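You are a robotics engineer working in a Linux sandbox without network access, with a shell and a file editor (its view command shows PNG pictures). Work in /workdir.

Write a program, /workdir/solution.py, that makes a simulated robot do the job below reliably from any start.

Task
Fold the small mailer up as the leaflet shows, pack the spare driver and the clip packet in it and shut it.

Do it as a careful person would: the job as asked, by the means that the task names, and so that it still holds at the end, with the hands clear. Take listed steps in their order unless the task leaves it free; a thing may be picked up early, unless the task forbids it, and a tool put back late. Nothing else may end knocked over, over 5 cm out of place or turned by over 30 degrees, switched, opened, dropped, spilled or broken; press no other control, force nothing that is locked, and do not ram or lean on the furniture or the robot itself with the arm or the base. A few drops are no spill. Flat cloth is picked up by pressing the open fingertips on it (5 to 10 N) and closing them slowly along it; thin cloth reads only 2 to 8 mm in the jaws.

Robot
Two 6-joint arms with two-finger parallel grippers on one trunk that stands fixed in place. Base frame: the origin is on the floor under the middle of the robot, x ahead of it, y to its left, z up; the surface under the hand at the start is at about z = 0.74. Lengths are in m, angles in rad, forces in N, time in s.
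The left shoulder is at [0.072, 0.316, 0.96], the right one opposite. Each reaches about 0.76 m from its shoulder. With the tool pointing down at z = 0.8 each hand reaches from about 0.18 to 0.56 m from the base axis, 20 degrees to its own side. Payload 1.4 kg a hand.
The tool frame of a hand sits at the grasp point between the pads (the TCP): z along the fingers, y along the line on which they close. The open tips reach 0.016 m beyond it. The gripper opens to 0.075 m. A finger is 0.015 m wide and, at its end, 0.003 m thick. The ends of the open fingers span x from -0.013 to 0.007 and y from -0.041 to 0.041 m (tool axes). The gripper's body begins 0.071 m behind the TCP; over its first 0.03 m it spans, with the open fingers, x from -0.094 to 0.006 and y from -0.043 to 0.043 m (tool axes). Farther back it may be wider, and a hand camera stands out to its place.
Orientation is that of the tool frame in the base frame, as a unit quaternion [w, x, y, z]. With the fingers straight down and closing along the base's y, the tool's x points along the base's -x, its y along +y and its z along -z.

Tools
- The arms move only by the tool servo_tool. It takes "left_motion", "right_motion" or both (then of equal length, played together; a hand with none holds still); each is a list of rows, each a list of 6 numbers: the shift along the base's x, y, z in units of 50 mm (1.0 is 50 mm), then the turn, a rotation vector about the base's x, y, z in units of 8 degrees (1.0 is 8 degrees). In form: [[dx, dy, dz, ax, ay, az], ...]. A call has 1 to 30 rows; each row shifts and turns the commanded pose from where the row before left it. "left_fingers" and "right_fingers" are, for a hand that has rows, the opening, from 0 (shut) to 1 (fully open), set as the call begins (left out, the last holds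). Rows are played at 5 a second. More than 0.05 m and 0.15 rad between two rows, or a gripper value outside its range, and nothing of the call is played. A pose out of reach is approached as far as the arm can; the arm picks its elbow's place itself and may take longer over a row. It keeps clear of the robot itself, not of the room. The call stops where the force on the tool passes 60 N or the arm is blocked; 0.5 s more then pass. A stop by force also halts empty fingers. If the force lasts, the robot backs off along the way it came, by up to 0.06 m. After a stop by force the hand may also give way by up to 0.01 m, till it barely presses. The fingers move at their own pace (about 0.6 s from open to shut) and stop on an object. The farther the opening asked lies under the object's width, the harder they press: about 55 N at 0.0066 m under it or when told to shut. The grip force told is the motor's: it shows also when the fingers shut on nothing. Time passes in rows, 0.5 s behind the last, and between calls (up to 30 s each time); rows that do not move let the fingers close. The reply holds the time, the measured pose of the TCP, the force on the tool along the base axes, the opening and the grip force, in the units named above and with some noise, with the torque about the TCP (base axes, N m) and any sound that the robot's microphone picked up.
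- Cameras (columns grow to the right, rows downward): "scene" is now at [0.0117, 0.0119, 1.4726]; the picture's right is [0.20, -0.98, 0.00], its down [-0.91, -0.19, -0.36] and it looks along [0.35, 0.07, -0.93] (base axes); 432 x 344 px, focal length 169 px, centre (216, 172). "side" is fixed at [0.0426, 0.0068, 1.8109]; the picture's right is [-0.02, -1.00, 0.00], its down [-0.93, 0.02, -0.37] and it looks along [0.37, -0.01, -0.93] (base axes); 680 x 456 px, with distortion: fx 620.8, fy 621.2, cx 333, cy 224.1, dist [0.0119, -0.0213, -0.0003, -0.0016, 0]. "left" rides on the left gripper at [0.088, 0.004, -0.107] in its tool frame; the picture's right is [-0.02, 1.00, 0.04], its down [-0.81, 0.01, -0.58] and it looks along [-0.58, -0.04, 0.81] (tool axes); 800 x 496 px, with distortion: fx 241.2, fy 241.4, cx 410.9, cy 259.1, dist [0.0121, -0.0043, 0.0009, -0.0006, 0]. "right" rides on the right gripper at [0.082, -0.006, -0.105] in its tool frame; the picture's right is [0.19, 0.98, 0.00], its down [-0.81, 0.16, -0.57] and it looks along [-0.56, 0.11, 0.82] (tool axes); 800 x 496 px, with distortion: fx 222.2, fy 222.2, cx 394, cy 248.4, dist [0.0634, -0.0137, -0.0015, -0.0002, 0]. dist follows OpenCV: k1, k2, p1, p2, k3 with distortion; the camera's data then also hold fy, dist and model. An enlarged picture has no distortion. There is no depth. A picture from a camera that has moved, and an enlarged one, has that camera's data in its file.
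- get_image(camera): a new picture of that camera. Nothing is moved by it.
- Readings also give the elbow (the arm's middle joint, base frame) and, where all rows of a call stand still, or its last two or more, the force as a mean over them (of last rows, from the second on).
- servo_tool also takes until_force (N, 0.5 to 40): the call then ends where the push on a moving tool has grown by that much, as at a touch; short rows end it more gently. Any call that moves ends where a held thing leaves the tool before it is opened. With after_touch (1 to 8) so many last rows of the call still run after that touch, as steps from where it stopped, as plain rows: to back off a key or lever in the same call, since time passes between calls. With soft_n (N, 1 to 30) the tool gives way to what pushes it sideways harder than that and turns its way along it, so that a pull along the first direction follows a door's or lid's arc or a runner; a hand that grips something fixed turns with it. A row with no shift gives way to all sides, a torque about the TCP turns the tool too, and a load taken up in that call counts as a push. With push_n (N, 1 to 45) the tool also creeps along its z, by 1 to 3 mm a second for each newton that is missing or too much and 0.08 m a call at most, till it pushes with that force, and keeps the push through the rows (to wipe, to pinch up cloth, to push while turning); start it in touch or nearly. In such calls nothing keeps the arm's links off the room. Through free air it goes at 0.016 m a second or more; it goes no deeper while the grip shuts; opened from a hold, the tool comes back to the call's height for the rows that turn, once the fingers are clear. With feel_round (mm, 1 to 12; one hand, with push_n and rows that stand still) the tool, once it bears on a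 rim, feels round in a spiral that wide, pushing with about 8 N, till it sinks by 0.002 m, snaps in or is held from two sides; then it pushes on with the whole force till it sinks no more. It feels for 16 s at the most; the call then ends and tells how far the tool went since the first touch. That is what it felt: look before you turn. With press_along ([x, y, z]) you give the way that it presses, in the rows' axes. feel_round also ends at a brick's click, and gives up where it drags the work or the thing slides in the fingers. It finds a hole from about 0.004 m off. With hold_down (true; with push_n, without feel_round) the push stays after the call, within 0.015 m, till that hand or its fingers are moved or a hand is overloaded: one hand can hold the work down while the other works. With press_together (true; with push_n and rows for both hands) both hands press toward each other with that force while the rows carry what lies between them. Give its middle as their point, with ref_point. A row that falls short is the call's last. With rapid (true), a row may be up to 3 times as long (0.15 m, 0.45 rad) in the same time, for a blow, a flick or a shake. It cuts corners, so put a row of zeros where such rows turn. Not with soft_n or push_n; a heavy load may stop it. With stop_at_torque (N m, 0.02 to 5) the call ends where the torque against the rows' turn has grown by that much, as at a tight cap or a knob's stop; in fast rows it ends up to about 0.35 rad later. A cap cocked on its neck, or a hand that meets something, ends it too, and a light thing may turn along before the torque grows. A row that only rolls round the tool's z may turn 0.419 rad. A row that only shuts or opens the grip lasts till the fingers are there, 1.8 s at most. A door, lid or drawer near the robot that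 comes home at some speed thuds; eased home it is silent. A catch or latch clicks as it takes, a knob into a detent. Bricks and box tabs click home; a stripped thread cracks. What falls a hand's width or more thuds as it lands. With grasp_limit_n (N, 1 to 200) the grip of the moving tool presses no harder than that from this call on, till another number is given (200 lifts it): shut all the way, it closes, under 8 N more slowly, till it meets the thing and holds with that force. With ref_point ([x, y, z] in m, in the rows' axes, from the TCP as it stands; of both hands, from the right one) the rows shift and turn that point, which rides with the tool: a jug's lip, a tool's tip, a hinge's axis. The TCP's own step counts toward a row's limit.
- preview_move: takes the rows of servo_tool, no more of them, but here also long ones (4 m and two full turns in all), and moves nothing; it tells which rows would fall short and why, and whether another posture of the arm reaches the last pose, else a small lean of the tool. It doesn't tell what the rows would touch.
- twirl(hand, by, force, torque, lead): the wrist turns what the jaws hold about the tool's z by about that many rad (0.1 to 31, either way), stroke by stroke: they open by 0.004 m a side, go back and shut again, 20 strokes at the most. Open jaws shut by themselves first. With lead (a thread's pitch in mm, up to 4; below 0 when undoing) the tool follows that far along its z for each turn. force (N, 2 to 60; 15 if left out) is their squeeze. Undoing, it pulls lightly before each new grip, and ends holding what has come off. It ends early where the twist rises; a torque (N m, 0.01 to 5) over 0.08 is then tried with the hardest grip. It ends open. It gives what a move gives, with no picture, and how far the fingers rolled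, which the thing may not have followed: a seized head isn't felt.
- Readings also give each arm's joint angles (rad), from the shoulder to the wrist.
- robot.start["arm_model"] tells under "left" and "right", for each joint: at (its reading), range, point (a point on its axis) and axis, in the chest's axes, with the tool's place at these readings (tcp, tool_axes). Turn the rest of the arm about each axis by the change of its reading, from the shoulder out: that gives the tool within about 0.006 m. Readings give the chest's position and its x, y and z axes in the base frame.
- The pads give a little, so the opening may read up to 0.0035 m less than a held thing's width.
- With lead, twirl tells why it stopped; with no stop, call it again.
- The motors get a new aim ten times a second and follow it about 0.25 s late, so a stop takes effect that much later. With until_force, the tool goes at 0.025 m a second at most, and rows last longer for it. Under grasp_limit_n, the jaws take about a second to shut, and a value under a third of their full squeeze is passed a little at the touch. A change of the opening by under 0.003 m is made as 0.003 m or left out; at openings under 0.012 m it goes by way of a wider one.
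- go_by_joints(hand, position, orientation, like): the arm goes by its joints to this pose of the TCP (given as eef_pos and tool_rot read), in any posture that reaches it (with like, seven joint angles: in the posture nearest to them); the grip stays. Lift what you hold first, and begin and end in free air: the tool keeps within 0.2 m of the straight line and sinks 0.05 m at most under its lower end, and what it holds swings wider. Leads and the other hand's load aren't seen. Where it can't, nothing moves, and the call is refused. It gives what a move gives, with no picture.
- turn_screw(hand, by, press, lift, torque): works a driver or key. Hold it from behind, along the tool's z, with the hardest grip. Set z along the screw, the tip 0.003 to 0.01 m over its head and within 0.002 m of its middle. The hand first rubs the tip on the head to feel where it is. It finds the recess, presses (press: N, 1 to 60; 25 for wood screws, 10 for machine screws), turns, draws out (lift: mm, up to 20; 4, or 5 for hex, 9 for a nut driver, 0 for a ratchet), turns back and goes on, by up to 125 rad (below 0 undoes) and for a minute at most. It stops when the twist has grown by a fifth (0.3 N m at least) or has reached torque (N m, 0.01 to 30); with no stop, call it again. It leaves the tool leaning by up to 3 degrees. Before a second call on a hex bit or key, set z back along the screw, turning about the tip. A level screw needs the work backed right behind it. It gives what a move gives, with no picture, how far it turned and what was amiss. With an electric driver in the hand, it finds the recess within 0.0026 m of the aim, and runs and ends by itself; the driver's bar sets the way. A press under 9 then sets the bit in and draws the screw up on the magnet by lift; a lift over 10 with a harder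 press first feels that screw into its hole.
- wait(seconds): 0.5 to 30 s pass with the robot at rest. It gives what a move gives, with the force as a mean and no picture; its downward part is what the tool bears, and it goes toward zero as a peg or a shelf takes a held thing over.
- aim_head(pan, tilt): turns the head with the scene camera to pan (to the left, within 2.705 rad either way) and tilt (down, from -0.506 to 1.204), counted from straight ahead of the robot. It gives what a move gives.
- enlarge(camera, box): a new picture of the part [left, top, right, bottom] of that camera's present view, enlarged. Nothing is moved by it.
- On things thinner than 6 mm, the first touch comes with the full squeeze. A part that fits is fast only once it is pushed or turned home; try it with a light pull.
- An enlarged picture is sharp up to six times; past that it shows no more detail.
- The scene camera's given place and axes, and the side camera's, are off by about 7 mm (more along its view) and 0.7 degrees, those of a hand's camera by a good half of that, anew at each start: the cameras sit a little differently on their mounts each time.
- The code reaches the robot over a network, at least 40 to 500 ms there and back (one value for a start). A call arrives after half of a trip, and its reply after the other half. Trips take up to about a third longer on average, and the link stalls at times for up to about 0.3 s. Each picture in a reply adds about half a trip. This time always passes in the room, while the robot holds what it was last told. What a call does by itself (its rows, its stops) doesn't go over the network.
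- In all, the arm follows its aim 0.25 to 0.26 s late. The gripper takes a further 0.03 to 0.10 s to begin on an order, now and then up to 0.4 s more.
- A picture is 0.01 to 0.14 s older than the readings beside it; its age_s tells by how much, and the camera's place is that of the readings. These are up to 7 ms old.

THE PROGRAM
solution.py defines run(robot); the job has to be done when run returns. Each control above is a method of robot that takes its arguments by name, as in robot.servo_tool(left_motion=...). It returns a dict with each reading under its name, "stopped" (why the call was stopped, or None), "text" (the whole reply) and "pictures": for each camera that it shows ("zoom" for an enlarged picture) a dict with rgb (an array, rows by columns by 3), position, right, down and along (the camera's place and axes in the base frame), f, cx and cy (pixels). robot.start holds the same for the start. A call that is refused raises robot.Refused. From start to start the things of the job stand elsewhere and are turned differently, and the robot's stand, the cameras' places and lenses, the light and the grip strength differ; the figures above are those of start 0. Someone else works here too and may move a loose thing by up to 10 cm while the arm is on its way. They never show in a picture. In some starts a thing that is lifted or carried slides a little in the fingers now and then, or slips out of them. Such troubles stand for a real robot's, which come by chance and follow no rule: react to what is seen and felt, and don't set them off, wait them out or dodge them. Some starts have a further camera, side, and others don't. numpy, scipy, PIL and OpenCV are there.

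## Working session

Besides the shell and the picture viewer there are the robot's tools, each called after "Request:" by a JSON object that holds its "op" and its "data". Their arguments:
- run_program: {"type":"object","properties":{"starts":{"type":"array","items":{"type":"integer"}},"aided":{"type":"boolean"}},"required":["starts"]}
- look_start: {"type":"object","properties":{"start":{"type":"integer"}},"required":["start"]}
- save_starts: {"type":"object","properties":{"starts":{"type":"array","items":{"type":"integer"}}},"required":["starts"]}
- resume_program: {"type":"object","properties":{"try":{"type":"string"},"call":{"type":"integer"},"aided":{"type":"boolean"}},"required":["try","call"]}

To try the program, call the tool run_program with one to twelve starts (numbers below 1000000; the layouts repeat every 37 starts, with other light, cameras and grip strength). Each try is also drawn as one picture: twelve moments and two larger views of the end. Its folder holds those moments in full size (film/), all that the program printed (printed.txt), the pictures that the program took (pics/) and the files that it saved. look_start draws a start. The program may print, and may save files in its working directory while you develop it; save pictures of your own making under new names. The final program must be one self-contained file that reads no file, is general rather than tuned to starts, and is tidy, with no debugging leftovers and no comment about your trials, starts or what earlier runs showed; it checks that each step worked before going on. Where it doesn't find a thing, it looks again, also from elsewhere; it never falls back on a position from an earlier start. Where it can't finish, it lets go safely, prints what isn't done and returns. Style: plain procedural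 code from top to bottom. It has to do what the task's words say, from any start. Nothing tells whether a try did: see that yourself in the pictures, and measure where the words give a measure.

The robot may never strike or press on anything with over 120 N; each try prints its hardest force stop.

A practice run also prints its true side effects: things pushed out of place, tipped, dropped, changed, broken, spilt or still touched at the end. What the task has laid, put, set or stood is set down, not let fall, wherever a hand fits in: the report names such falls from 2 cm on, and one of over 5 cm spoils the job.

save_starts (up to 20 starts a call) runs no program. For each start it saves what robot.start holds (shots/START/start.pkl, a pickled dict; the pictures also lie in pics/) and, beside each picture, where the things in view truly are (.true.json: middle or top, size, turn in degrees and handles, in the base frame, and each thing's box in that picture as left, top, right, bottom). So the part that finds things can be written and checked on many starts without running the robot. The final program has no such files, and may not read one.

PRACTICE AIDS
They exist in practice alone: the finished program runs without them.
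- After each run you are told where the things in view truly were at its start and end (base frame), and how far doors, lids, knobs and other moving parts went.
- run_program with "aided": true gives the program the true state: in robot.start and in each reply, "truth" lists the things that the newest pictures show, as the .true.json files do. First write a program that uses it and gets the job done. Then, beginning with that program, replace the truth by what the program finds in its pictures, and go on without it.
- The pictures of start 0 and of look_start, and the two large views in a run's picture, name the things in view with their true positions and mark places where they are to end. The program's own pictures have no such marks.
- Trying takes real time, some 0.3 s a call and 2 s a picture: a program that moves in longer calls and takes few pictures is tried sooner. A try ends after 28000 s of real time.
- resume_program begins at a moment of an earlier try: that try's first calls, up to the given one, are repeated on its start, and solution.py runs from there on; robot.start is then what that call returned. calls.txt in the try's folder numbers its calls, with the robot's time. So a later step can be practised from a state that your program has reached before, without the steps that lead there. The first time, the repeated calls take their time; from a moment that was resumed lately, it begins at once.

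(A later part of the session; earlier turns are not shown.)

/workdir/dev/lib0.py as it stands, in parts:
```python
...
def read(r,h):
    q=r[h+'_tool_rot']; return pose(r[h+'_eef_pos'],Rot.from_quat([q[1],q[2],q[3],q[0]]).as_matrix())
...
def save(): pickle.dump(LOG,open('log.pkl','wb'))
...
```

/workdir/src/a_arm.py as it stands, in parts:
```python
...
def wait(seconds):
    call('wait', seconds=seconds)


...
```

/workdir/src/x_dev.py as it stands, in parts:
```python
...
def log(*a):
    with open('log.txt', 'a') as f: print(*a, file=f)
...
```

Request:
{"op": "run_program", "data": {"starts": [81,90,73,7,49,35], "aided": true}}

```text
start 81: the program ran to its end; ended at 311 s after 198 calls; force stops 0; side effects: none; picture: runs/095_start81/film.png
truly, at the start (base frame, m): small mailer middle [0.49, -0.122, 0.75], turned -44.0 degrees; spare driver middle [0.542, 0.173, 0.758], turned 103.0 degrees; small mailer inside top [0.493, -0.119, 0.751], turned -44.0 degrees; clip packet middle [0.635, -0.465, 0.757], turned 70.0 degrees; small mailer right front ear middle [0.512, -0.253, 0.75], turned to -0.0 degrees (shut 90.0, open 0.0); small mailer front wall middle [0.434, -0.179, 0.75], turned to 0.0 degrees (shut 90.0, open 0.0)
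truly, at the end (base frame, m): small mailer middle [0.445, -0.065, 0.75], turned 1.0 degrees; spare driver middle [0.525, 0.373, 0.758], turned 61.0 degrees; small mailer inside top [0.445, -0.061, 0.751], turned 1.0 degrees; clip packet middle [0.537, -0.436, 0.757], turned 74.0 degrees; small mailer left front ear middle [0.339, -0.146, 0.75], turned to 0.0 degrees (shut 90.0, open 0.0); small mailer tuck flap middle [0.44, 0.17, 0.75], turned to -0.0 degrees (shut 90.0, open 0.0); small mailer front wall middle [0.447, -0.145, 0.75], turned to -0.0 degrees (shut 90.0, open 0.0); small mailer left lid wing middle [0.344, 0.093, 0.75], turned to 0.0 degrees (shut 90.0, open 0.0); small mailer lid middle [0.442, 0.094, 0.75], turned to 0.0 degrees (shut 90.0, open 0.0); small mailer left outer wall middle [0.328, -0.067, 0.75], turned to -0.1 degrees (shut 90.0, open 0.0); small mailer left wall top middle [0.295, -0.068, 0.75], turned to 0.0 degrees (shut 90.0, open 0.0); small mailer left inner wall middle [0.264, -0.069, 0.75], turned to -0.0 degrees (shut 90.0, open 0.0); small mailer right front ear middle [0.554, -0.142, 0.75], turned to 0.1 degrees (shut 90.0, open 0.0); small mailer right lid wing middle [0.54, 0.097, 0.75], turned to 0.0 degrees (shut 90.0, open 0.0); small mailer left back ear middle [0.336, 0.012, 0.75], turned to 0.0 degrees (shut 90.0, open 0.0); small mailer back wall middle [0.443, 0.016, 0.75], turned to 0.0 degrees (shut 90.0, open 0.0)
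truly, parts that move: small mailer right front ear turns from 90 (shut) to 0 (open) degrees: -0 at the start, -0.4 to 0.2 on the way, 0.1 at the end; small mailer front wall turns from 90 (shut) to 0 (open) degrees: 0 at the start, 0 to 0 on the way, -0 at the end; small mailer left front ear turns from 90 (shut) to 0 (open) degrees: -0 at the start, -0 to -0 on the way, 0 at the end; small mailer right outer wall turns from 90 (shut) to 0 (open) degrees: -0 at the start, -0 to 0.6 on the way, 0 at the end; small mailer right wall top turns from 90 (shut) to 0 (open) degrees: -0 at the start, -0 to 0.1 on the way, -0 at the end; small mailer right inner wall turns from 90 (shut) to 0 (open) degrees: -0 at the start, -0 to 0.1 on the way, 0.1 at the end; small mailer left outer wall turns from 90 (shut) to 0 (open) degrees: -0 at the start, -0.1 to -0 on the way, -0.1 at the end; small mailer left wall top turns from 90 (shut) to 0 (open) degrees: -0 at the start, -0 to -0 on the way, 0 at the end

start 90: the program ran to its end; ended at 244 s after 147 calls; force stops 0; side effects: spares hangs over the edge; picture: runs/095_start90/film.png
truly, at the start (base frame, m): small mailer middle [0.461, 0.066, 0.735], turned -69.0 degrees; spare driver middle [0.463, -0.136, 0.742], turned -58.0 degrees; small mailer inside top [0.464, 0.067, 0.736], turned -69.0 degrees; clip packet middle [0.419, 0.393, 0.741], turned 6.0 degrees; small mailer left inner wall middle [0.397, 0.236, 0.735], turned to -0.0 degrees (shut 90.0, open 0.0); small mailer left wall top middle [0.408, 0.206, 0.735], turned to -0.0 degrees (shut 90.0, open 0.0); small mailer left front ear middle [0.349, 0.139, 0.735], turned to -0.0 degrees (shut 90.0, open 0.0); small mailer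 left outer wall middle [0.419, 0.176, 0.735], turned to -0.0 degrees (shut 90.0, open 0.0); small mailer left back ear middle [0.497, 0.194, 0.735], turned to 0.0 degrees (shut 90.0, open 0.0); small mailer front wall middle [0.386, 0.038, 0.735], turned to 0.0 degrees (shut 90.0, open 0.0); small mailer left lid wing middle [0.576, 0.214, 0.735], turned to 0.0 degrees (shut 90.0, open 0.0); small mailer back wall middle [0.536, 0.095, 0.735], turned to -0.0 degrees (shut 90.0, open 0.0); small mailer lid middle [0.61, 0.122, 0.735], turned to -0.0 degrees (shut 90.0, open 0.0); small mailer right front ear middle [0.425, -0.062, 0.735], turned to -0.0 degrees (shut 90.0, open 0.0); small mailer right inner wall middle [0.525, -0.104, 0.735], turned to -0.0 degrees (shut 90.0, open 0.0); small mailer right outer wall middle [0.502, -0.044, 0.735], turned to -0.0 degrees (shut 90.0, open 0.0)
truly, at the end (base frame, m): small mailer middle [0.435, -0.07, 0.735], turned 1.0 degrees; spare driver middle [0.487, -0.376, 0.742], turned -120.0 degrees; small mailer inside top [0.435, -0.066, 0.736], turned 1.0 degrees; clip packet middle [0.419, 0.393, 0.741], turned 6.0 degrees; small mailer left front ear middle [0.329, -0.152, 0.735], turned to 0.0 degrees (shut 90.0, open 0.0); small mailer tuck flap middle [0.43, 0.164, 0.735], turned to -0.0 degrees (shut 90.0, open 0.0); small mailer front wall middle [0.437, -0.151, 0.735], turned to 0.0 degrees (shut 90.0, open 0.0); small mailer left lid wing middle [0.334, 0.087, 0.735], turned to 0.0 degrees (shut 90.0, open 0.0); small mailer left outer wall middle [0.318, -0.073, 0.735], turned to -0.1 degrees (shut 90.0, open 0.0); small mailer lid middle [0.432, 0.089, 0.735], turned to 0.0 degrees (shut 90.0, open 0.0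); small mailer left wall top middle [0.285, -0.073, 0.735], turned to 0.0 degrees (shut 90.0, open 0.0); small mailer left inner wall middle [0.254, -0.074, 0.735], turned to 0.0 degrees (shut 90.0, open 0.0); small mailer right front ear middle [0.544, -0.147, 0.735], turned to 0.0 degrees (shut 90.0, open 0.0); small mailer right lid wing middle [0.53, 0.091, 0.735], turned to 0.0 degrees (shut 90.0, open 0.0); small mailer left back ear middle [0.326, 0.006, 0.735], turned to 0.0 degrees (shut 90.0, open 0.0); small mailer right outer wall middle [0.553, -0.068, 0.735], turned to 0.0 degrees (shut 90.0, open 0.0)
truly, parts that move: small mailer left inner wall turns from 90 (shut) to 0 (open) degrees: -0 at the start, -0 to -0 on the way, 0 at the end; small mailer left wall top turns from 90 (shut) to 0 (open) degrees: -0 at the start, -0 to -0 on the way, 0 at the end; small mailer left front ear turns from 90 (shut) to 0 (open) degrees: -0 at the start, -0 to -0 on the way, 0 at the end; small mailer left outer wall turns from 90 (shut) to 0 (open) degrees: -0 at the start, -0.1 to -0 on the way, -0.1 at the end; small mailer left back ear turns from 90 (shut) to 0 (open) degrees: 0 at the start, 0 to 0.2 on the way, 0 at the end; small mailer front wall turns from 90 (shut) to 0 (open) degrees: 0 at the start, -0.1 to 0 on the way, 0 at the end; small mailer left lid wing turns from 90 (shut) to 0 (open) degrees: 0 at the start, 0 to 0.2 on the way, 0 at the end; small mailer back wall turns from 90 (shut) to 0 (open) degrees: -0 at the start, -0 to 0.1 on the way, -0 at the end

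start 73: the program ran to its end; ended at 313 s after 171 calls; force stops 0; side effects: none; picture: runs/095_start73/film.png
truly, at the start (base frame, m): small mailer middle [0.525, 0.038, 0.743], turned 127.0 degrees; spare driver middle [0.521, 0.315, 0.75], turned -170.0 degrees; small mailer inside top [0.521, 0.036, 0.745], turned 127.0 degrees; clip packet middle [0.635, -0.21, 0.75], turned 171.0 degrees; small mailer right back ear middle [0.397, 0.076, 0.743], turned to 0.0 degrees (shut 90.0, open 0.0); small mailer right lid wing middle [0.338, 0.02, 0.743], turned to 0.0 degrees (shut 90.0, open 0.0); small mailer right inner wall middle [0.415, 0.183, 0.743], turned to 0.0 degrees (shut 90.0, open 0.0); small mailer right wall top middle [0.434, 0.158, 0.743], turned to -0.0 degrees (shut 90.0, open 0.0); small mailer right outer wall middle [0.454, 0.132, 0.743], turned to -0.0 degrees (shut 90.0, open 0.0); small mailer lid middle [0.398, -0.058, 0.743], turned to -0.0 degrees (shut 90.0, open 0.0); small mailer back wall middle [0.46, -0.01, 0.743], turned to -0.0 degrees (shut 90.0, open 0.0); small mailer right front ear middle [0.523, 0.172, 0.743], turned to -0.0 degrees (shut 90.0, open 0.0); small mailer tuck flap middle [0.338, -0.103, 0.743], turned to -0.0 degrees (shut 90.0, open 0.0); small mailer front wall middle [0.589, 0.087, 0.743], turned to 0.0 degrees (shut 90.0, open 0.0); small mailer left lid wing middle [0.457, -0.136, 0.743], turned to 0.0 degrees (shut 90.0, open 0.0); small mailer left back ear middle [0.527, -0.095, 0.743], turned to 0.0 degrees (shut 90.0, open 0.0)
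truly, at the end (base frame, m): small mailer middle [0.444, 0.071, 0.744], turned -178.0 degrees; spare driver middle [0.352, 0.142, 0.753], turned -115.0 degrees; small mailer inside top [0.444, 0.067, 0.745], turned -178.0 degrees; clip packet middle [0.525, -0.374, 0.75], turned 91.0 degrees; small mailer right front ear middle [0.333, 0.145, 0.743], turned to -0.1 degrees (shut 90.0, open 0.0); small mailer tuck flap middle [0.454, -0.164, 0.744], turned to 0.0 degrees (shut 90.0, open 0.0); small mailer front wall middle [0.441, 0.151, 0.744], turned to -0.0 degrees (shut 90.0, open 0.0); small mailer right lid wing middle [0.353, -0.093, 0.744], turned to -0.0 degrees (shut 90.0, open 0.0); small mailer lid middle [0.451, -0.089, 0.744], turned to -0.0 degrees (shut 90.0, open 0.0); small mailer right outer wall middle [0.327, 0.066, 0.743], turned to -0.1 degrees (shut 90.0, open 0.0); small mailer right wall top middle [0.294, 0.064, 0.743], turned to 0.0 degrees (shut 90.0, open 0.0); small mailer left front ear middle [0.548, 0.154, 0.744], turned to 0.1 degrees (shut 90.0, open 0.0); small mailer right inner wall middle [0.263, 0.063, 0.743], turned to -0.0 degrees (shut 90.0, open 0.0); small mailer right back ear middle [0.34, -0.013, 0.744], turned to 0.0 degrees (shut 90.0, open 0.0); small mailer left lid wing middle [0.549, -0.085, 0.744], turned to -0.0 degrees (shut 90.0, open 0.0); small mailer back wall middle [0.447, -0.01, 0.744], turned to 0.0 degrees (shut 90.0, open 0.0)
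truly, parts that move: small mailer right back ear turns from 90 (shut) to 0 (open) degrees: 0 at the start, 0 to 0 on the way, 0 at the end; small mailer right lid wing turns from 90 (shut) to 0 (open) degrees: 0 at the start, 0 to 0 on the way, -0 at the end; small mailer right inner wall turns from 90 (shut) to 0 (open) degrees: 0 at the start, 0 to 0 on the way, -0 at the end; small mailer right wall top turns from 90 (shut) to 0 (open) degrees: -0 at the start, -0 to -0 on the way, 0 at the end; small mailer right outer wall turns from 90 (shut) to 0 (open) degrees: -0 at the start, -0.1 to -0 on the way, -0.1 at the end; small mailer lid turns from 90 (shut) to 0 (open) degrees: -0 at the start, -0 to -0 on the way, -0 at the end; small mailer back wall turns from 90 (shut) to 0 (open) degrees: -0 at the start, -0 to 0.1 on the way, 0 at the end; small mailer right front ear turns from 90 (shut) to 0 (open) degrees: -0 at the start, -0.1 to 0.1 on the way, -0.1 at the end

start 7: the program ran to its end; ended at 230 s after 159 calls; force stops 0; side effects: none; picture: runs/095_start7/film.png
truly, at the start (base frame, m): small mailer middle [0.49, -0.122, 0.75], turned -44.0 degrees; spare driver middle [0.542, 0.173, 0.758], turned 103.0 degrees; small mailer inside top [0.493, -0.119, 0.751], turned -44.0 degrees; clip packet middle [0.635, -0.465, 0.757], turned 70.0 degrees; small mailer right front ear middle [0.512, -0.253, 0.75], turned to -0.0 degrees (shut 90.0, open 0.0); small mailer front wall middle [0.434, -0.179, 0.75], turned to 0.0 degrees (shut 90.0, open 0.0)
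truly, at the end (base frame, m): small mailer middle [0.444, -0.067, 0.75], turned 0.0 degrees; spare driver middle [0.527, 0.367, 0.758], turned 90.0 degrees; small mailer inside top [0.444, -0.063, 0.751], turned 0.0 degrees; clip packet middle [0.528, -0.436, 0.757], turned 60.0 degrees; small mailer left front ear middle [0.338, -0.147, 0.75], turned to -0.0 degrees (shut 90.0, open 0.0); small mailer tuck flap middle [0.442, 0.167, 0.75], turned to -0.0 degrees (shut 90.0, open 0.0); small mailer front wall middle [0.445, -0.147, 0.75], turned to -0.0 degrees (shut 90.0, open 0.0); small mailer left lid wing middle [0.345, 0.092, 0.75], turned to 0.0 degrees (shut 90.0, open 0.0); small mailer lid middle [0.443, 0.092, 0.75], turned to 0.0 degrees (shut 90.0, open 0.0); small mailer left outer wall middle [0.327, -0.068, 0.75], turned to -0.1 degrees (shut 90.0, open 0.0); small mailer left wall top middle [0.295, -0.068, 0.75], turned to -0.1 degrees (shut 90.0, open 0.0); small mailer left inner wall middle [0.263, -0.069, 0.75], turned to -0.0 degrees (shut 90.0, open 0.0); small mailer right front ear middle [0.553, -0.145, 0.75], turned to 0.0 degrees (shut 90.0, open 0.0); small mailer right lid wing middle [0.541, 0.093, 0.75], turned to 0.0 degrees (shut 90.0, open 0.0); small mailer left back ear middle [0.336, 0.011, 0.75], turned to 0.1 degrees (shut 90.0, open 0.0); small mailer back wall middle [0.444, 0.014, 0.75], turned to 0.0 degrees (shut 90.0, open 0.0)
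truly, parts that move: small mailer right front ear turns from 90 (shut) to 0 (open) degrees: -0 at the start, -0 to 0.1 on the way, 0 at the end; small mailer front wall turns from 90 (shut) to 0 (open) degrees: 0 at the start, -0.1 to 0 on the way, -0 at the end; small mailer left front ear turns from 90 (shut) to 0 (open) degrees: -0 at the start, -0 to -0 on the way, -0 at the end; small mailer right outer wall turns from 90 (shut) to 0 (open) degrees: -0 at the start, -0 to 0.5 on the way, 0 at the end; small mailer right wall top turns from 90 (shut) to 0 (open) degrees: -0 at the start, -0.1 to 0.1 on the way, -0.1 at the end; small mailer right inner wall turns from 90 (shut) to 0 (open) degrees: -0 at the start, -0 to 0.1 on the way, 0.1 at the end; small mailer left outer wall turns from 90 (shut) to 0 (open) degrees: -0 at the start, -0.1 to -0 on the way, -0.1 at the end; small mailer left wall top turns from 90 (shut) to 0 (open) degrees: -0 at the start, -0.1 to -0 on the way, -0.1 at the end

start 49: the program ran to its end; ended at 198 s after 146 calls; force stops 0; side effects: none; picture: runs/095_start49/film.png
truly, at the start (base frame, m): small mailer middle [0.486, -0.1, 0.735], turned -125.0 degrees; spare driver middle [0.507, 0.117, 0.743], turned -176.0 degrees; small mailer inside top [0.489, -0.102, 0.736], turned -125.0 degrees; clip packet middle [0.495, -0.42, 0.741], turned -133.0 degrees; small mailer right inner wall middle [0.381, -0.248, 0.735], turned to -0.0 degrees (shut 90.0, open 0.0); small mailer right wall top middle [0.399, -0.222, 0.735], turned to -0.0 degrees (shut 90.0, open 0.0)
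truly, at the end (base frame, m): small mailer middle [0.437, 0.07, 0.735], turned -180.0 degrees; spare driver middle [0.494, 0.371, 0.743], turned -180.0 degrees; small mailer inside top [0.437, 0.066, 0.736], turned -180.0 degrees; clip packet middle [0.495, -0.42, 0.741], turned -133.0 degrees; small mailer right front ear middle [0.329, 0.149, 0.735], turned to 0.0 degrees (shut 90.0, open 0.0); small mailer tuck flap middle [0.437, -0.165, 0.735], turned to -0.0 degrees (shut 90.0, open 0.0); small mailer front wall middle [0.437, 0.15, 0.735], turned to -0.0 degrees (shut 90.0, open 0.0); small mailer right lid wing middle [0.339, -0.09, 0.735], turned to 0.0 degrees (shut 90.0, open 0.0); small mailer right outer wall middle [0.319, 0.07, 0.735], turned to -0.1 degrees (shut 90.0, open 0.0); small mailer lid middle [0.437, -0.089, 0.735], turned to 0.0 degrees (shut 90.0, open 0.0); small mailer right wall top middle [0.287, 0.07, 0.735], turned to 0.0 degrees (shut 90.0, open 0.0); small mailer right inner wall middle [0.255, 0.07, 0.735], turned to 0.0 degrees (shut 90.0, open 0.0); small mailer left front ear middle [0.544, 0.149, 0.735], turned to 0.2 degrees (shut 90.0, open 0.0); small mailer left lid wing middle [0.535, -0.089, 0.735], turned to 0.0 degrees (shut 90.0, open 0.0); small mailer right back ear middle [0.33, -0.009, 0.735], turned to 0.1 degrees (shut 90.0, open 0.0); small mailer back wall middle [0.437, -0.011, 0.735], turned to 0.0 degrees (shut 90.0, open 0.0)
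truly, parts that move: small mailer right inner wall turns from 90 (shut) to 0 (open) degrees: -0 at the start, -0 to -0 on the way, 0 at the end; small mailer right wall top turns from 90 (shut) to 0 (open) degrees: -0 at the start, -0 to -0 on the way, 0 at the end; small mailer right outer wall turns from 90 (shut) to 0 (open) degrees: -0 at the start, -0.1 to -0 on the way, -0.1 at the end; small mailer right back ear turns from 90 (shut) to 0 (open) degrees: 0 at the start, 0 to 0.3 on the way, 0.1 at the end; small mailer right front ear turns from 90 (shut) to 0 (open) degrees: -0 at the start, -0 to -0 on the way, 0 at the end; small mailer right lid wing turns from 90 (shut) to 0 (open) degrees: 0 at the start, 0 to 0 on the way, 0 at the end; small mailer back wall turns from 90 (shut) to 0 (open) degrees: -0 at the start, -0 to -0 on the way, 0 at the end; small mailer front wall turns from 90 (shut) to 0 (open) degrees: 0 at the start, 0 to 0 on the way, -0 at the end

start 35: the program ran to its end; ended at 250 s after 150 calls; force stops 0; side effects: none; picture: runs/095_start35/film.png
truly, at the start (base frame, m): small mailer middle [0.504, 0.011, 0.733], turned 109.0 degrees; spare driver middle [0.578, -0.269, 0.741], turned -138.0 degrees; small mailer inside top [0.501, 0.009, 0.734], turned 109.0 degrees; clip packet middle [0.379, 0.263, 0.739], turned -113.0 degrees; small mailer right lid wing middle [0.321, 0.051, 0.733], turned to 0.0 degrees (shut 90.0, open 0.0); small mailer right back ear middle [0.394, 0.086, 0.733], turned to 0.0 degrees (shut 90.0, open 0.0); small mailer right inner wall middle [0.445, 0.182, 0.733], turned to -0.0 degrees (shut 90.0, open 0.0); small mailer right wall top middle [0.455, 0.152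, 0.733], turned to -0.0 degrees (shut 90.0, open 0.0); small mailer right outer wall middle [0.466, 0.122, 0.733], turned to -0.0 degrees (shut 90.0, open 0.0); small mailer lid middle [0.354, -0.042, 0.733], turned to -0.0 degrees (shut 90.0, open 0.0); small mailer back wall middle [0.428, -0.016, 0.733], turned to -0.0 degrees (shut 90.0, open 0.0); small mailer tuck flap middle [0.283, -0.067, 0.733], turned to -0.0 degrees (shut 90.0, open 0.0); small mailer right front ear middle [0.544, 0.138, 0.733], turned to -0.0 degrees (shut 90.0, open 0.0); small mailer left lid wing middle [0.386, -0.135, 0.733], turned to 0.0 degrees (shut 90.0, open 0.0); small mailer front wall middle [0.58, 0.037, 0.733], turned to 0.0 degrees (shut 90.0, open 0.0); small mailer left back ear middle [0.465, -0.117, 0.733], turned to 0.0 degrees (shut 90.0, open 0.0)
truly, at the end (base frame, m): small mailer middle [0.407, 0.073, 0.733], turned -179.0 degrees; spare driver middle [0.52, -0.374, 0.741], turned -150.0 degrees; small mailer inside top [0.407, 0.069, 0.734], turned -179.0 degrees; clip packet middle [0.379, 0.371, 0.739], turned -91.0 degrees; small mailer tuck flap middle [0.411, -0.162, 0.733], turned to -0.0 degrees (shut 90.0, open 0.0); small mailer right front ear middle [0.299, 0.15, 0.733], turned to 0.0 degrees (shut 90.0, open 0.0); small mailer front wall middle [0.406, 0.153, 0.733], turned to -0.0 degrees (shut 90.0, open 0.0); small mailer right lid wing middle [0.312, -0.088, 0.733], turned to 0.0 degrees (shut 90.0, open 0.0); small mailer left front ear middle [0.514, 0.153, 0.733], turned to 0.0 degrees (shut 90.0, open 0.0); small mailer lid middle [0.41, -0.087, 0.733], turned to 0.0 degrees (shut 90.0, open 0.0); small mailer right outer wall middle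 [0.29, 0.071, 0.733], turned to -0.1 degrees (shut 90.0, open 0.0); small mailer right wall top middle [0.258, 0.071, 0.733], turned to -0.0 degrees (shut 90.0, open 0.0); small mailer right inner wall middle [0.226, 0.07, 0.733], turned to 0.0 degrees (shut 90.0, open 0.0); small mailer left lid wing middle [0.508, -0.086, 0.733], turned to 0.0 degrees (shut 90.0, open 0.0); small mailer left outer wall middle [0.525, 0.074, 0.733], turned to -0.0 degrees (shut 90.0, open 0.0); small mailer right back ear middle [0.301, -0.008, 0.733], turned to 0.0 degrees (shut 90.0, open 0.0)
truly, parts that move: small mailer right lid wing turns from 90 (shut) to 0 (open) degrees: 0 at the start, 0 to 0 on the way, 0 at the end; small mailer right back ear turns from 90 (shut) to 0 (open) degrees: 0 at the start, 0 to 0 on the way, 0 at the end; small mailer right inner wall turns from 90 (shut) to 0 (open) degrees: -0 at the start, -0 to -0 on the way, 0 at the end; small mailer right wall top turns from 90 (shut) to 0 (open) degrees: -0 at the start, -0 to -0 on the way, -0 at the end; small mailer right outer wall turns from 90 (shut) to 0 (open) degrees: -0 at the start, -0.1 to -0 on the way, -0.1 at the end; small mailer lid turns from 90 (shut) to 0 (open) degrees: -0 at the start, -0 to -0 on the way, 0 at the end; small mailer back wall turns from 90 (shut) to 0 (open) degrees: -0 at the start, -0 to 0.1 on the way, 0 at the end; small mailer tuck flap turns from 90 (shut) to 0 (open) degrees: -0 at the start, -0 to -0 on the way, -0 at the end
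```

```bash
cd /workdir && bash dev/b.sh 95 81 90 73 7 49 35; cat > dev/f.sh <<'E'
# max vertical force per slide stroke
for d in "$@"; do python3 - $d <<'P'
import sys,re
o=[]
for s in open(sys.argv[1]+'/log.txt').read().split('- drag')[1:]:
    f=[int(m) for l in s.split('\n') if 'slide_blank' in l for m in re.findall(r'F\(\S+ \S+ (-?\d+)\)',l)]
    if f: o.append(max(f))
print(sys.argv[1][5:],o,end='; ')
P
done
E
bash dev/f.sh runs/095*; echo; grep -E "^(- item|- drag|- cal|!)|take\+1[16]|put_down|park\+" runs/095_start73/log.txt | cut -c1-110
```

```text
[81] 3 strokes; e362,0.03|CUT 43 <lambda> the jaws are empty|CUT 77 <lambda> the jaws are empty| # end 198 t=310 real 204 cpu 13
[90] 4 strokes; e352,-0.12| # end 147 t=243 real 186 cpu 11
[73] 3 strokes; e370,-0.05|CUT 110 <lambda> a finger is stuck| # end 171 t=311 real 252 cpu 13
[7] 3 strokes; e358,0.03| # end 159 t=230 real 170 cpu 12
[49] 4 strokes; e350,0.17| # end 146 t=198 real 158 cpu 10
[35] 3 strokes; e328,-0.09| # end 150 t=248 real 182 cpu 11
095_start35 [6, 6, 5]; 095_start49 [6, 5, 4, 7]; 095_start7 [6, 6, 5]; 095_start73 [9, 8, 6]; 095_start81 [6, 5, 5]; 095_start90 [6, 6, 5, 4]; 
- cal 25 sllllrrrr [4, 4] 1s err [ 0.9 -4.5  0.4] z 3.1
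- item 30 spare driver scene (519 310 9) err(-2 -5 -1 0)
- item 32 clip packet scene (628 -213 171) err(-7 -3 -0 0)
- item 36 spare driver left (519 310 9) err(-2 -5 -1 0)
. 38 take+11 l(220 -164 -3)e(0 -2 2)F(-1 -1 5)g74.9 box(1 -5 0 0)
. 42 take+16 l(222 -160 18)e(2 2 -8)F(1 2 -3)g36.7 box(1 -5 0 0)
. 43 park+10 l(268 -194 22)e(0 4 -6)F(2 5 -0)g36.7 box(1 -5 0 0)
. 44 put_down+2 l(268 -197 -2)e(0 2 -0)F(-0 -2 3)g36.7 box(1 -5 0 0)
. 45 put_down+3 l(267 -198 -2)e(-1 -0 -0)F(0 1 0)g43.7 box(1 -5 0 0)
. 46 put_down+4 l(268 -197 66)e(0 1 -7)F(0 -0 -1)g43.7 box(1 -5 0 0)
- item 57 spare driver left (361 452 155) err(45 -60 30 2)
- item 59 clip packet scene (628 -213 171) err(-7 -3 -0 0)
- item 63 clip packet right (623 -215 171) err(-12 -5 -0 0)
. 65 take+11 r(-259 71 -2)e(3 5 -3)F(3 6 3)g74.9 box(1 -5 0 0)
. 69 take+16 r(-261 70 26)e(1 4 -5)F(3 5 0)g44.1 box(1 -5 0 0)
. 70 park+10 r(-325 247 31)e(3 0 -1)F(-1 -3 -1)g44.1 box(1 -5 0 0)
. 71 put_down+2 r(-326 248 1)e(3 1 -1)F(-0 -2 -0)g44.1 box(1 -5 0 0)
. 72 put_down+3 r(-326 248 2)e(2 1 0)F(1 0 -1)g51.1 box(1 -5 0 0)
. 73 put_down+4 r(-311 237 72)e(1 2 -4)F(-3 -4 -1)g51.1 box(1 -5 0 0)
- item 84 spare driver left (351 458 164) err(38 -54 39 1)
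- item 86 clip packet scene (518 -376 90) err(-7 -2 -1 0)
- drag from (482 5 127) by (18 -5 51)
- drag from (471 7 132) by (29 -7 48)
! CUT 110 <lambda> a finger is stuck
- drag from (471 -1 162) by (-23 21 18)
- cal 171 sllllllllrrrrrrrr [9, 10] 2s err [-3.2 -3.3  0.6] z 2.4
```

View /workdir/runs/095_start73/film.png

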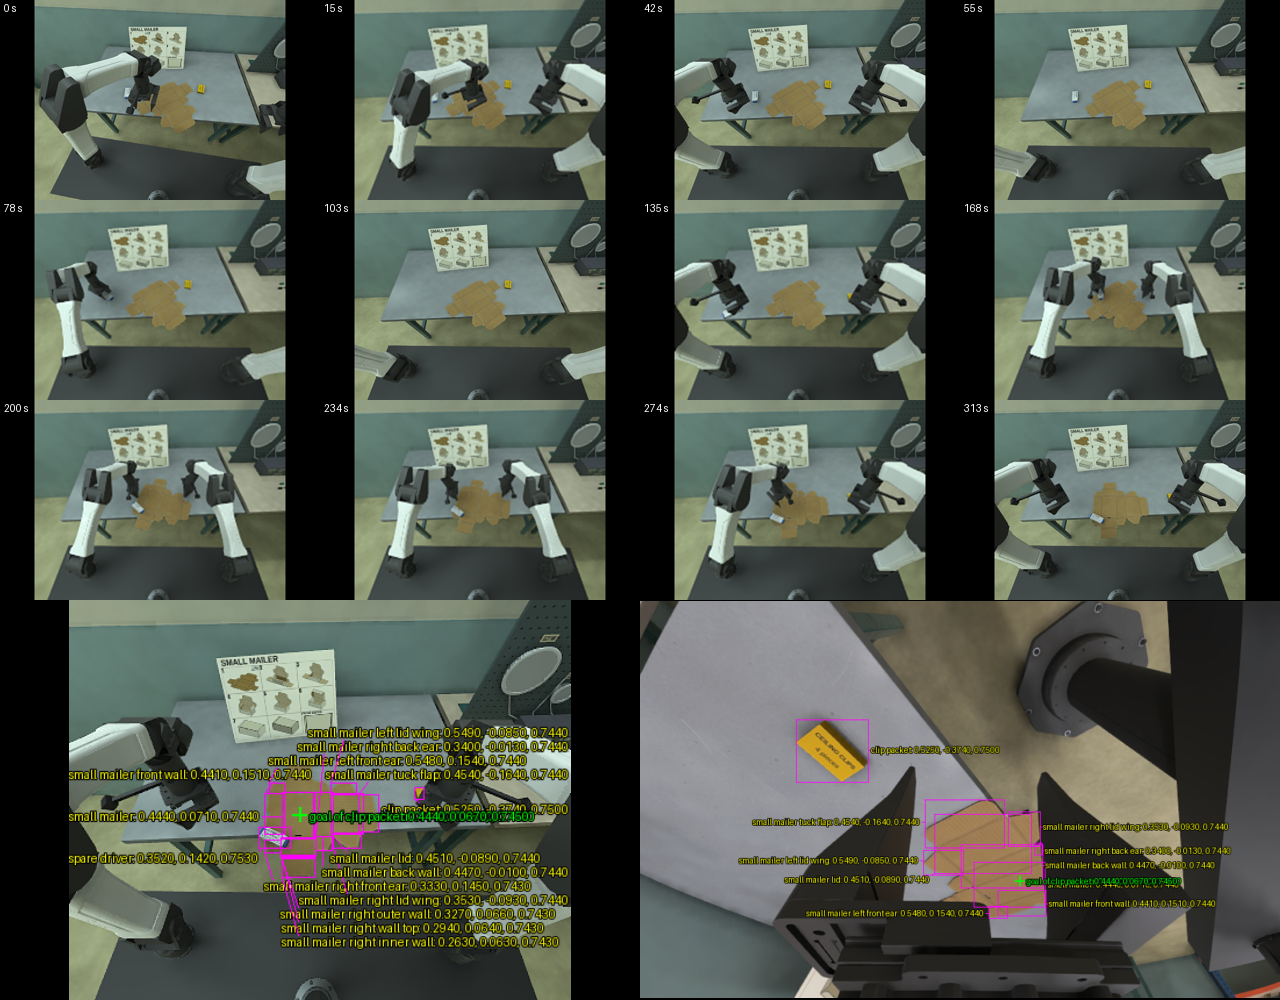

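```bash
cd /workdir && ls runs/095_start73/pics | grep png | sed -n 12,40p | tr '\n' ' '; sed -n '/^\. 37 /,/^\. 49 /p' runs/095_start73/log.txt | cut -c1-100; sed -n '/^- item 36/,/^! CUT 43/p;/^- item 7[01]/,/^! CUT 77/p' runs/095_start81/log.txt | cut -c1-90; f=$(ls runs/095_start73/pics/0[67]*_left.png | head -1); python3 -c "
from PIL import Image
Image.open('$f').crop((250,130,560,380)).resize((930,750),Image.BICUBIC).save('v/a.png')"
```

```text
017_left.png 019_right.png 022_right.png 024_right.png 027_right.png 029_scene.png 030_zoom.png 032_zoom.png 035_zoom.png 036_zoom.png 039_zoom.png 041_scene.png 044_left.png 061_zoom.png 062_zoom.png 063_zoom.png 064_zoom.png 067_left.png 068_right.png 070_left.png 073_zoom.png 075_scene.png 078_right.png 094_zoom.png 095_zoom.png 096_zoom.png 097_zoom.png 100_left.png 101_right.png . 37 take+9 l(223 -164 27)e(1 -1 3)F(1 -0 0)g74.9 box(1 -5 0 0)
. 38 take+11 l(220 -164 -3)e(0 -2 2)F(-1 -1 5)g74.9 box(1 -5 0 0)
. 39 close_jaws+4 l(221 -162 -2)e(1 -0 -1)F(-0 -1 -1)g54.2 box(1 -5 0 0)
. 40 close_jaws+4 l(219 -163 -1)e(-1 -1 -0)F(0 0 -0)g36.7 box(1 -5 0 0)
. 41 close_jaws+4 l(219 -163 -1)e(-1 -1 -0)F(0 0 0)g36.7 box(1 -5 0 0)
. 42 take+16 l(222 -160 18)e(2 2 -8)F(1 2 -3)g36.7 box(1 -5 0 0)
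. 43 park+10 l(268 -194 22)e(0 4 -6)F(2 5 -0)g36.7 box(1 -5 0 0)
. 44 put_down+2 l(268 -197 -2)e(0 2 -0)F(-0 -2 3)g36.7 box(1 -5 0 0)
. 45 put_down+3 l(267 -198 -2)e(-1 -0 -0)F(0 1 0)g43.7 box(1 -5 0 0)
. 46 put_down+4 l(268 -197 66)e(0 1 -7)F(0 -0 -1)g43.7 box(1 -5 0 0)
. 47 stand_by+3 l(360 -30 167)e(1 -1 -3)F(-0 -0 -1)g74.5 r(-187 380 171)e(-1 3 1)F(1 1 0)g74.9 box(1
. 48 stand_by+3 l(661 -32 248)e(2 -3 -2)F(-1 2 -2)g74.5 r(-268 667 252)e(2 1 2)F(2 0 -2)g74.9 box(0 
. 53 stand_by+3 l(358 -26 165)e(-1 4 -5)F(2 2 -3)g74.5 r(-184 381 171)e(1 3 1)F(2 1 -0)g74.9 box(1 -
. 56 stand_by+3 l(502 -139 217)e(-1 -2 -3)F(1 2 -2)g74.5 r(-330 487 219)e(-0 1 -1)F(-1 -1 -1)g74.9 b
- item 57 spare driver left (361 452 155) err(45 -60 30 2)
. 58 stand_by+3 l(661 -30 249)e(2 -2 -1)F(-1 -0 -1)g74.5 r(-272 665 251)e(-2 -1 1)F(1 0 0)g74.9 box(
- item 59 clip packet scene (628 -213 171) err(-7 -3 -0 0)
. 60 stand_by+3 l(660 -30 249)e(1 -2 -1)F(1 -0 0)g74.5 r(-271 665 250)e(-1 -0 0)F(-1 -1 0)g74.9 box(
> 60 <lambda>  
. 62 take+3 r(-249 80 78)e(-1 3 2)F(2 4 -0)g74.9 box(1 -5 0 0)
- item 63 clip packet right (623 -215 171) err(-12 -5 -0 0)
. 64 take+9 r(-259 70 28)e(2 2 1)F(-1 -2 -1)g74.9 box(1 -5 0 0)
. 65 take+11 r(-259 71 -2)e(3 5 -3)F(3 6 3)g74.9 box(1 -5 0 0)
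. 66 close_jaws+4 r(-261 67 -0)e(1 1 0)F(-1 -1 -1)g51.5 box(1 -5 0 0)
. 67 close_jaws+4 r(-261 67 -1)e(2 1 -1)F(1 2 0)g44.1 box(1 -5 0 0)
. 68 close_jaws+4 r(-261 67 -1)e(2 1 -1)F(1 1 0)g44.1 box(1 -5 0 0)
. 69 take+16 r(-261 70 26)e(1 4 -5)F(3 5 0)g44.1 box(1 -5 0 0)
. 70 park+10 r(-325 247 31)e(3 0 -1)F(-1 -3 -1)g44.1 box(1 -5 0 0)
. 71 put_down+2 r(-326 248 1)e(3 1 -1)F(-0 -2 -0)g44.1 box(1 -5 0 0)
. 72 put_down+3 r(-326 248 2)e(2 1 0)F(1 0 -1)g51.1 box(1 -5 0 0)
. 73 put_down+4 r(-311 237 72)e(1 2 -4)F(-3 -4 -1)g51.1 box(1 -5 0 0)
. 74 stand_by+3 l(361 -29 168)e(2 0 -2)F(1 1 0)g74.5 r(-186 377 170)e(0 -1 0)F(-0 -2 0)g74.9 box(1 -
. 75 stand_by+3 l(657 -29 250)e(-2 -0 0)F(-1 1 -2)g74.5 r(-270 668 254)e(1 3 4)F(2 -1 -3)g74.9 box(0
. 80 stand_by+3 l(361 -27 169)e(2 2 -1)F(0 0 -1)g74.5 r(-184 379 167)e(2 1 -3)F(0 -0 0)g74.9 box(1 -
. 83 stand_by+3 l(504 -136 221)e(1 1 1)F(-1 3 -2)g74.5 r(-331 487 221)e(-1 1 1)F(2 -1 -2)g74.9 box(0
- item 84 spare driver left (351 458 164) err(38 -54 39 1)
. 85 stand_by+3 l(658 -28 247)e(-1 1 -3)F(-1 0 -0)g74.5 r(-267 664 248)e(3 -2 -2)F(1 -1 -1)g74.9 box
- item 86 clip packet scene (518 -376 90) err(-7 -2 -1 0)
> 88 <lambda>  
- drag from (482 5 127) by (18 -5 51)
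. 89 slide_blank+17 l(2 -123 38)e(2 -2 2)F(6 5 0)g36.3 r(-95 222 36)e(-0 3 3)F(1 2 0)g0.0 box(1 -5 0
. 90 slide_blank+18 l(-4 -125 29)e(-4 -4 28)F(2 3 9)g36.3 r(-95 227 -3)e(-0 8 -1)F(-1 -1 4)g0.0 box(
. 91 slide_blank+20 l(-1 -79 31)e(-1 24 1)F(0 0 5)g36.3 r(-83 197 0)e(-3 -12 3)F(0 1 0)g0.0 box(12 5
. 92 slide_blank+25 l(20 -63 27)e(4 16 -3)F(-5 -3 3)g36.3 r(-113 162 2)e(-6 -19 2)F(1 2 0)g0.0 box(1
. 93 slide_blank+25 l(33 -68 23)e(1 10 -7)F(-3 -1 1)g36.3 r(-123 157 -1)e(4 -5 -1)F(0 4 1)g0.0 box(1
. 94 slide_blank+25 l(50 -69 19)e(3 3 -10)F(-1 -1 0)g36.3 r(-140 142 -4)e(6 1 -4)F(2 3 0)g0.0 box(14
. 95 slide_blank+25 l(62 -66 16)e(-0 -1 -13)F(4 4 -1)g36.3 r(-153 125 -4)e(8 9 -5)F(4 7 2)g0.0 box(1
. 96 slide_blank+25 l(70 -62 20)e(-5 -7 -8)F(-4 -3 0)g36.3 r(-174 92 -4)e(-1 1 -5)F(3 4 1)g0.0 box(1
. 97 slide_blank+25 l(82 -46 17)e(-3 -3 -11)F(0 0 -0)g36.3 r(-174 91 -3)e(8 26 -5)F(-1 1 3)g0.0 box(
. 98 slide_blank+25 l(86 -45 17)e(-0 -2 -11)F(-1 -1 -0)g36.3 r(-186 61 -3)e(-4 -4 -5)F(-4 -6 0)g0.0 
. 99 slide_blank+32 l(102 -55 58)e(2 -1 -5)F(1 -0 0)g36.3 r(-197 59 36)e(2 -0 -1)F(0 1 0)g0.0 box(13
. 100 stand_by+3 l(357 -29 169)e(-2 -0 -1)F(-1 -0 -1)g74.9 r(-187 380 171)e(-1 2 1)F(0 -0 0)g74.9 bo
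> 102 <lambda>  1
- drag from (471 7 132) by (29 -7 48)
. 103 slide_blank+17 l(-3 -126 42)e(-3 -5 6)F(8 4 1)g0.0 r(-96 219 38)e(-1 -0 4)F(-1 1 1)g0.0 box(1 
. 104 slide_blank+18 l(5 -118 1)e(5 3 0)F(-1 -0 3)g0.0 r(-91 224 -3)e(3 5 -2)F(-1 1 8)g0.0 box(1 -5 
. 105 slide_blank+20 l(2 -95 2)e(2 8 0)F(-1 -2 3)g0.0 r(-88 214 -3)e(-8 5 1)F(-3 3 4)g0.0 box(3 11 -
. 106 slide_blank+25 l(9 -94 1)e(-9 2 0)F(-2 -3 1)g0.0 r(-99 212 -3)e(15 15 -1)F(3 6 4)g0.0 box(3 12
. 107 slide_blank+25 l(34 -97 0)e(1 -2 -0)F(1 -1 3)g0.0 r(-159 161 -3)e(-21 -17 -0)F(-4 -0 -1)g0.0 b
. 108 slide_blank+25 l(41 -95 0)e(-7 -5 0)F(-5 -5 2)g0.0 r(-164 152 -4)e(-4 -3 -2)F(3 9 3)g0.0 box(-
. 109 slide_blank+25 l(59 -85 -1)e(-3 -2 -0)F(-2 -3 2)g0.0 r(-166 146 -4)e(12 15 -2)F(6 10 5)g0.0 bo
. 110 slide_blank+25 l(73 -76 -1)e(-1 -1 -0)F(1 0 2)g0.0 r(-169 141 -4)e(24 36 -3)F(2 6 5)g0.0 box(1
! CUT 110 <lambda> a finger is stuck
. 111 let_go+9 l(79 -78 17)e(4 -0 1)F(2 1 -0)g5.9 box(11 14 30 0)
. 112 let_go+9 r(-172 140 15)e(1 -3 2)F(-2 -3 -1)g5.9 box(20 7 31 0)
. 113 let_go+9 l(92 -85 96)e(-0 2 0)F(3 2 -1)g5.9 box(20 7 31 0)
. 114 let_go+9 r(-182 146 94)e(3 -3 1)F(2 3 -0)g5.9 box(20 7 31 0)
. 115 let_go+9 l(88 -89 305)e(1 -0 1)F(1 1 -1)g5.9 box(20 8 31 0)
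. 116 let_go+9 r(-186 139 306)e(-1 -2 -0)F(-1 0 0)g5.9 box(20 7 31 0)
. 117 let_go+9 l(146 -162 310)e(2 2 5)F(3 3 -2)g5.9 box(20 7 31 0)
. 118 let_go+9 r(-246 178 305)e(1 -2 -0)F(0 1 -0)g5.9 box(20 7 31 0)
. 119 stand_by+3 l(341 -70 173)e(-1 -1 3)F(-0 -0 0)g74.9 r(-161 382 173)e(2 -5 3)F(-2 -1 1)g74.9 box
> 121 <lambda>  
- drag from (471 -1 162) by (-23 21 18)
. 122 slide_blank+17 l(-2 -123 33)e(-2 -2 -0)F(8 1 1)g0.0 r(-97 218 36)e(-2 -1 3)F(6 3 1)g0.0 box(-2
. 123 slide_blank+18 l(2 -124 -2)e(2 -3 -0)F(-5 -1 5)g0.0 r(-95 221 -4)e(-0 1 -2)F(-2 -0 6)g0.0 box(
. 124 slide_blank+20 l(-2 -94 -2)e(-2 9 0)F(4 -1 2)g0.0 r(-85 204 -3)e(-5 -5 0)F(-1 3 3)g0.0
. 125 slide_blank+25 l(-2 -94 -1)e(-12 2 1)F(-5 -1 1)g0.0 r(-84 204 -4)e(4 7 -1)F(6 9 4)g0.0
. 126 slide_blank+25 l(11 -97 -0)e(-11 1 2)F(-8 -3 1)g0.0 r(-89 195 -4)e(2 5 -1)F(2 5 3)g0.0 box(8 -
. 127 slide_blank+25 l(25 -101 -0)e(-9 -1 2)F(-8 -2 1)g0.0 r(-95 184 -5)e(-1 2 -1)F(7 8 3)g0.0 box(1
. 128 slide_blank+25 l(43 -99 -1)e(-3 1 1)F(-6 -2 2)g0.0 r(-97 176 -3)e(-1 1 -0)F(-3 4 4)g0.0 box(26
. 129 slide_blank+25 l(61 -102 -1)e(2 -1 1)F(-7 -2 2)g0.0 r(-102 162 -4)e(-4 -4 -1)F(6 10 3)g0.0 box
. 130 slide_blank+25 l(68 -102 -1)e(-3 -1 1)F(-7 -3 1)g0.0 r(-105 155 -4)e(-5 -2 -1)F(7 8 3)g0.0 box
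. 131 slide_blank+25 l(83 -100 -1)e(12 1 1)F(-4 -2 3)g0.0 r(-102 148 -3)e(-3 -9 0)F(-4 2 1)g0.0 box(
. 132 slide_blank+32 l(80 -119 32)e(4 -1 -1)F(-0 0 -1)g0.0 r(-116 158 30)e(1 -5 -2)F(-1 -2 -2)g0.0 b
. 133 stand_by+3 l(237 -231 170)e(-2 1 0)F(-1 -1 -0)g74.9 r(26 410 172)e(-4 -6 2)F(-1 0 0)g74.9 box(
. 139 sight_closely+11 l(31 -15 92)e(3 -4 2)F(-2 1 0)g74.9 box(-3 -3 0 0)
. 141 sight_closely+11 l(7 -23 53)e(-1 -3 3)F(0 -0 0)g74.9 box(-3 -3 0 0)
. 143 sight_closely+11 l(-22 9 63)e(-1 -2 3)F(0 -1 1)g74.9 box(-3 -3 0 0)
. 145 sight_closely+11 l(-21 -0 62)e(0 -1 2)F(2 -1 0)g74.9 box(-3 -3 0 0)
. 147 sight_closely+11 l(-31 -1 58)e(0 -2 -2)F(-1 1 1)g74.9 box(-3 -3 0 0)
. 149 sight_closely+11 l(-41 11 63)e(0 -0 3)F(1 0 1)g74.9 box(-3 -3 0 0)
. 151 sight_closely+11 l(9 -21 52)e(1 -1 2)F(1 -0 0)g74.9 box(-3 -3 0 0)
. 153 stand_by+3 l(100 -277 172)e(-2 -1 2)F(-1 -0 1)g74.9 r(125 402 170)e(-1 -2 0)F(-1 -0 0)g74.9 bo
. 155 sight_closely+11 r(28 107 92)e(-4 -2 2)F(1 1 -0)g74.9 box(-3 -3 0 0)
. 157 sight_closely+11 r(11 119 51)e(-2 -1 1)F(1 0 0)g74.9 box(-3 -3 1 0)
. 159 sight_closely+11 r(-20 90 59)e(-1 -1 -1)F(-1 0 0)g74.9 box(-3 -3 1 0)
. 161 sight_closely+11 r(-18 100 62)e(1 -1 2)F(1 0 0)g74.9 box(-3 -3 1 0)
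. 163 sight_closely+11 r(-28 102 57)e(0 1 -3)F(-2 -0 1)g74.9 box(-3 -3 0 0)
. 165 sight_closely+11 r(-40 91 63)e(-1 -0 3)F(0 -1 -0)g74.9 box(-3 -3 0 0)
. 167 sight_closely+11 r(13 121 51)e(0 1 1)F(1 0 -1)g74.9 box(-3 -3 1 0)
. 169 stand_by+3 l(102 -276 171)e(-0 -0 1)F(-0 0 1)g74.9 r(125 402 170)e(-0 -2 -0)F(-1 -1 1)g74.9 bo
- cal 171 sllllllllrrrrrrrr [9, 10] 2s err [-3.2 -3.3  0.6] z 2.4
# end 171 t=311 real 252 cpu 13
- item 36 spare driver left (534 168 103) err(-8 -5 -0 0)
. 37 take+9 l(-163 249 27)e(1 1 3)F(5 3 -0)g75.0 box(7 10 0 0)
. 38 take+11 l(-164 248 -2)e(1 2 3)F(-1 -1 4)g74.9 box(7 10 0 0)
. 39 close_jaws+4 l(-164 247 2)e(1 0 2)F(-1 -0 -0)g38.3 box(7 10 0 0)
. 40 close_jaws+4 l(-165 247 1)e(0 1 1)F(2 1 1)g38.4 box(7 10 0 0)
. 41 take+16 l(-168 246 17)e(-3 -0 -8)F(-1 0 -1)g38.4 box(7 10 0 0)
! TEXT 42 park+10 stopped in row 5 (left hand): the held thing left the tool; the commande
. 43 park+10 l(-315 383 26)e(-1 1 -3)F(5 4 -2)g0.0 box(7 10 0 0)
! CUT 43 <lambda> the jaws are empty
```

View /workdir/v/a.png

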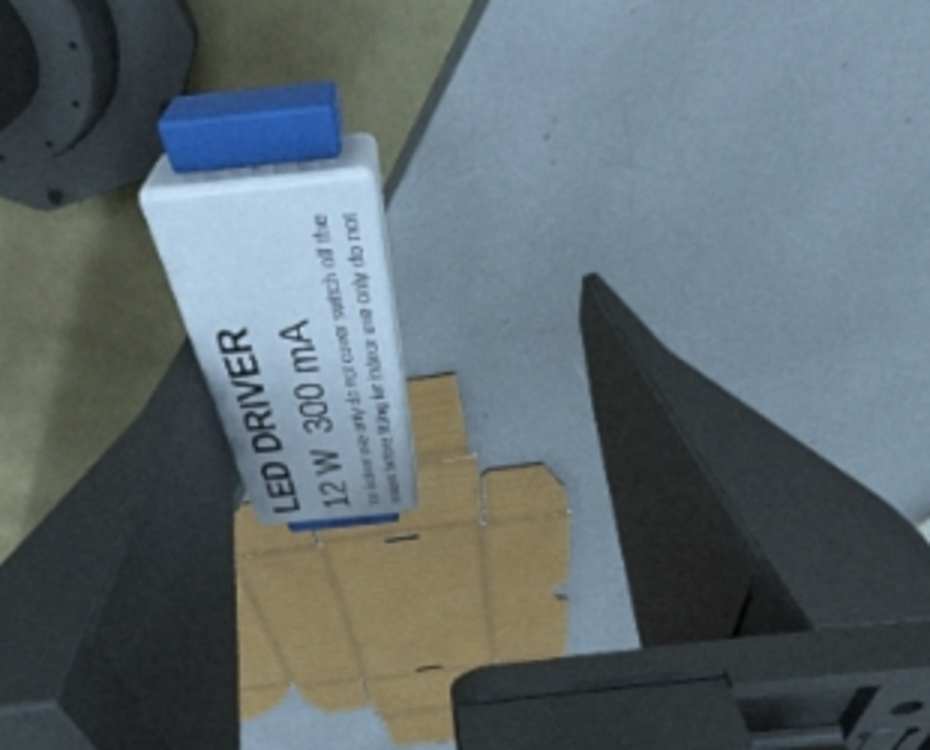

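```bash
cd /workdir; sed -n 40,48p runs/095_start73/calls.txt | cut -c1-200; cat > solution.py <<'E'
def run(robot):
    def show(tag, r):
        t = [x for x in r.get('truth', []) if x['name'] == 'spare driver']
        print(tag, r['left_eef_pos'], r['left_finger_gap'], r['left_finger_force'], t and (t[0]['centre'], t[0]['yaw'], t[0]['tilt']))
    show('start', robot.wait(seconds=.5))
    show('open', robot.servo_tool(left_motion=[[0] * 6] * 4, left_fingers=43.7 / 75, grasp_limit_n=200))
    show('up', robot.servo_tool(left_motion=[[0, 0, .25, 0, 0, 0]] * 3))
    show('open', robot.servo_tool(left_motion=[[0] * 6] * 4, left_fingers=1))
    show('down', robot.servo_tool(left_motion=[[0, 0, -.25, 0, 0, 0]] * 3, left_fingers=44 / 75))
    show('shut', robot.servo_tool(left_motion=[[0] * 6] * 6, left_fingers=0, grasp_limit_n=12))
    show('open', robot.servo_tool(left_motion=[[0] * 6] * 4, left_fingers=44 / 75))
    show('up', robot.servo_tool(left_motion=[[0, 0, .25, 0, 0, 0]] * 3))
E
```

```text
40 68.4 s servo_tool
41 70.1 s servo_tool
42 71.7 s servo_tool
43 74.4 s servo_tool
44 76.2 s servo_tool
45 77.9 s servo_tool
46 80.0 s servo_tool
47 84.8 s servo_tool
48 87.7 s servo_tool
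```

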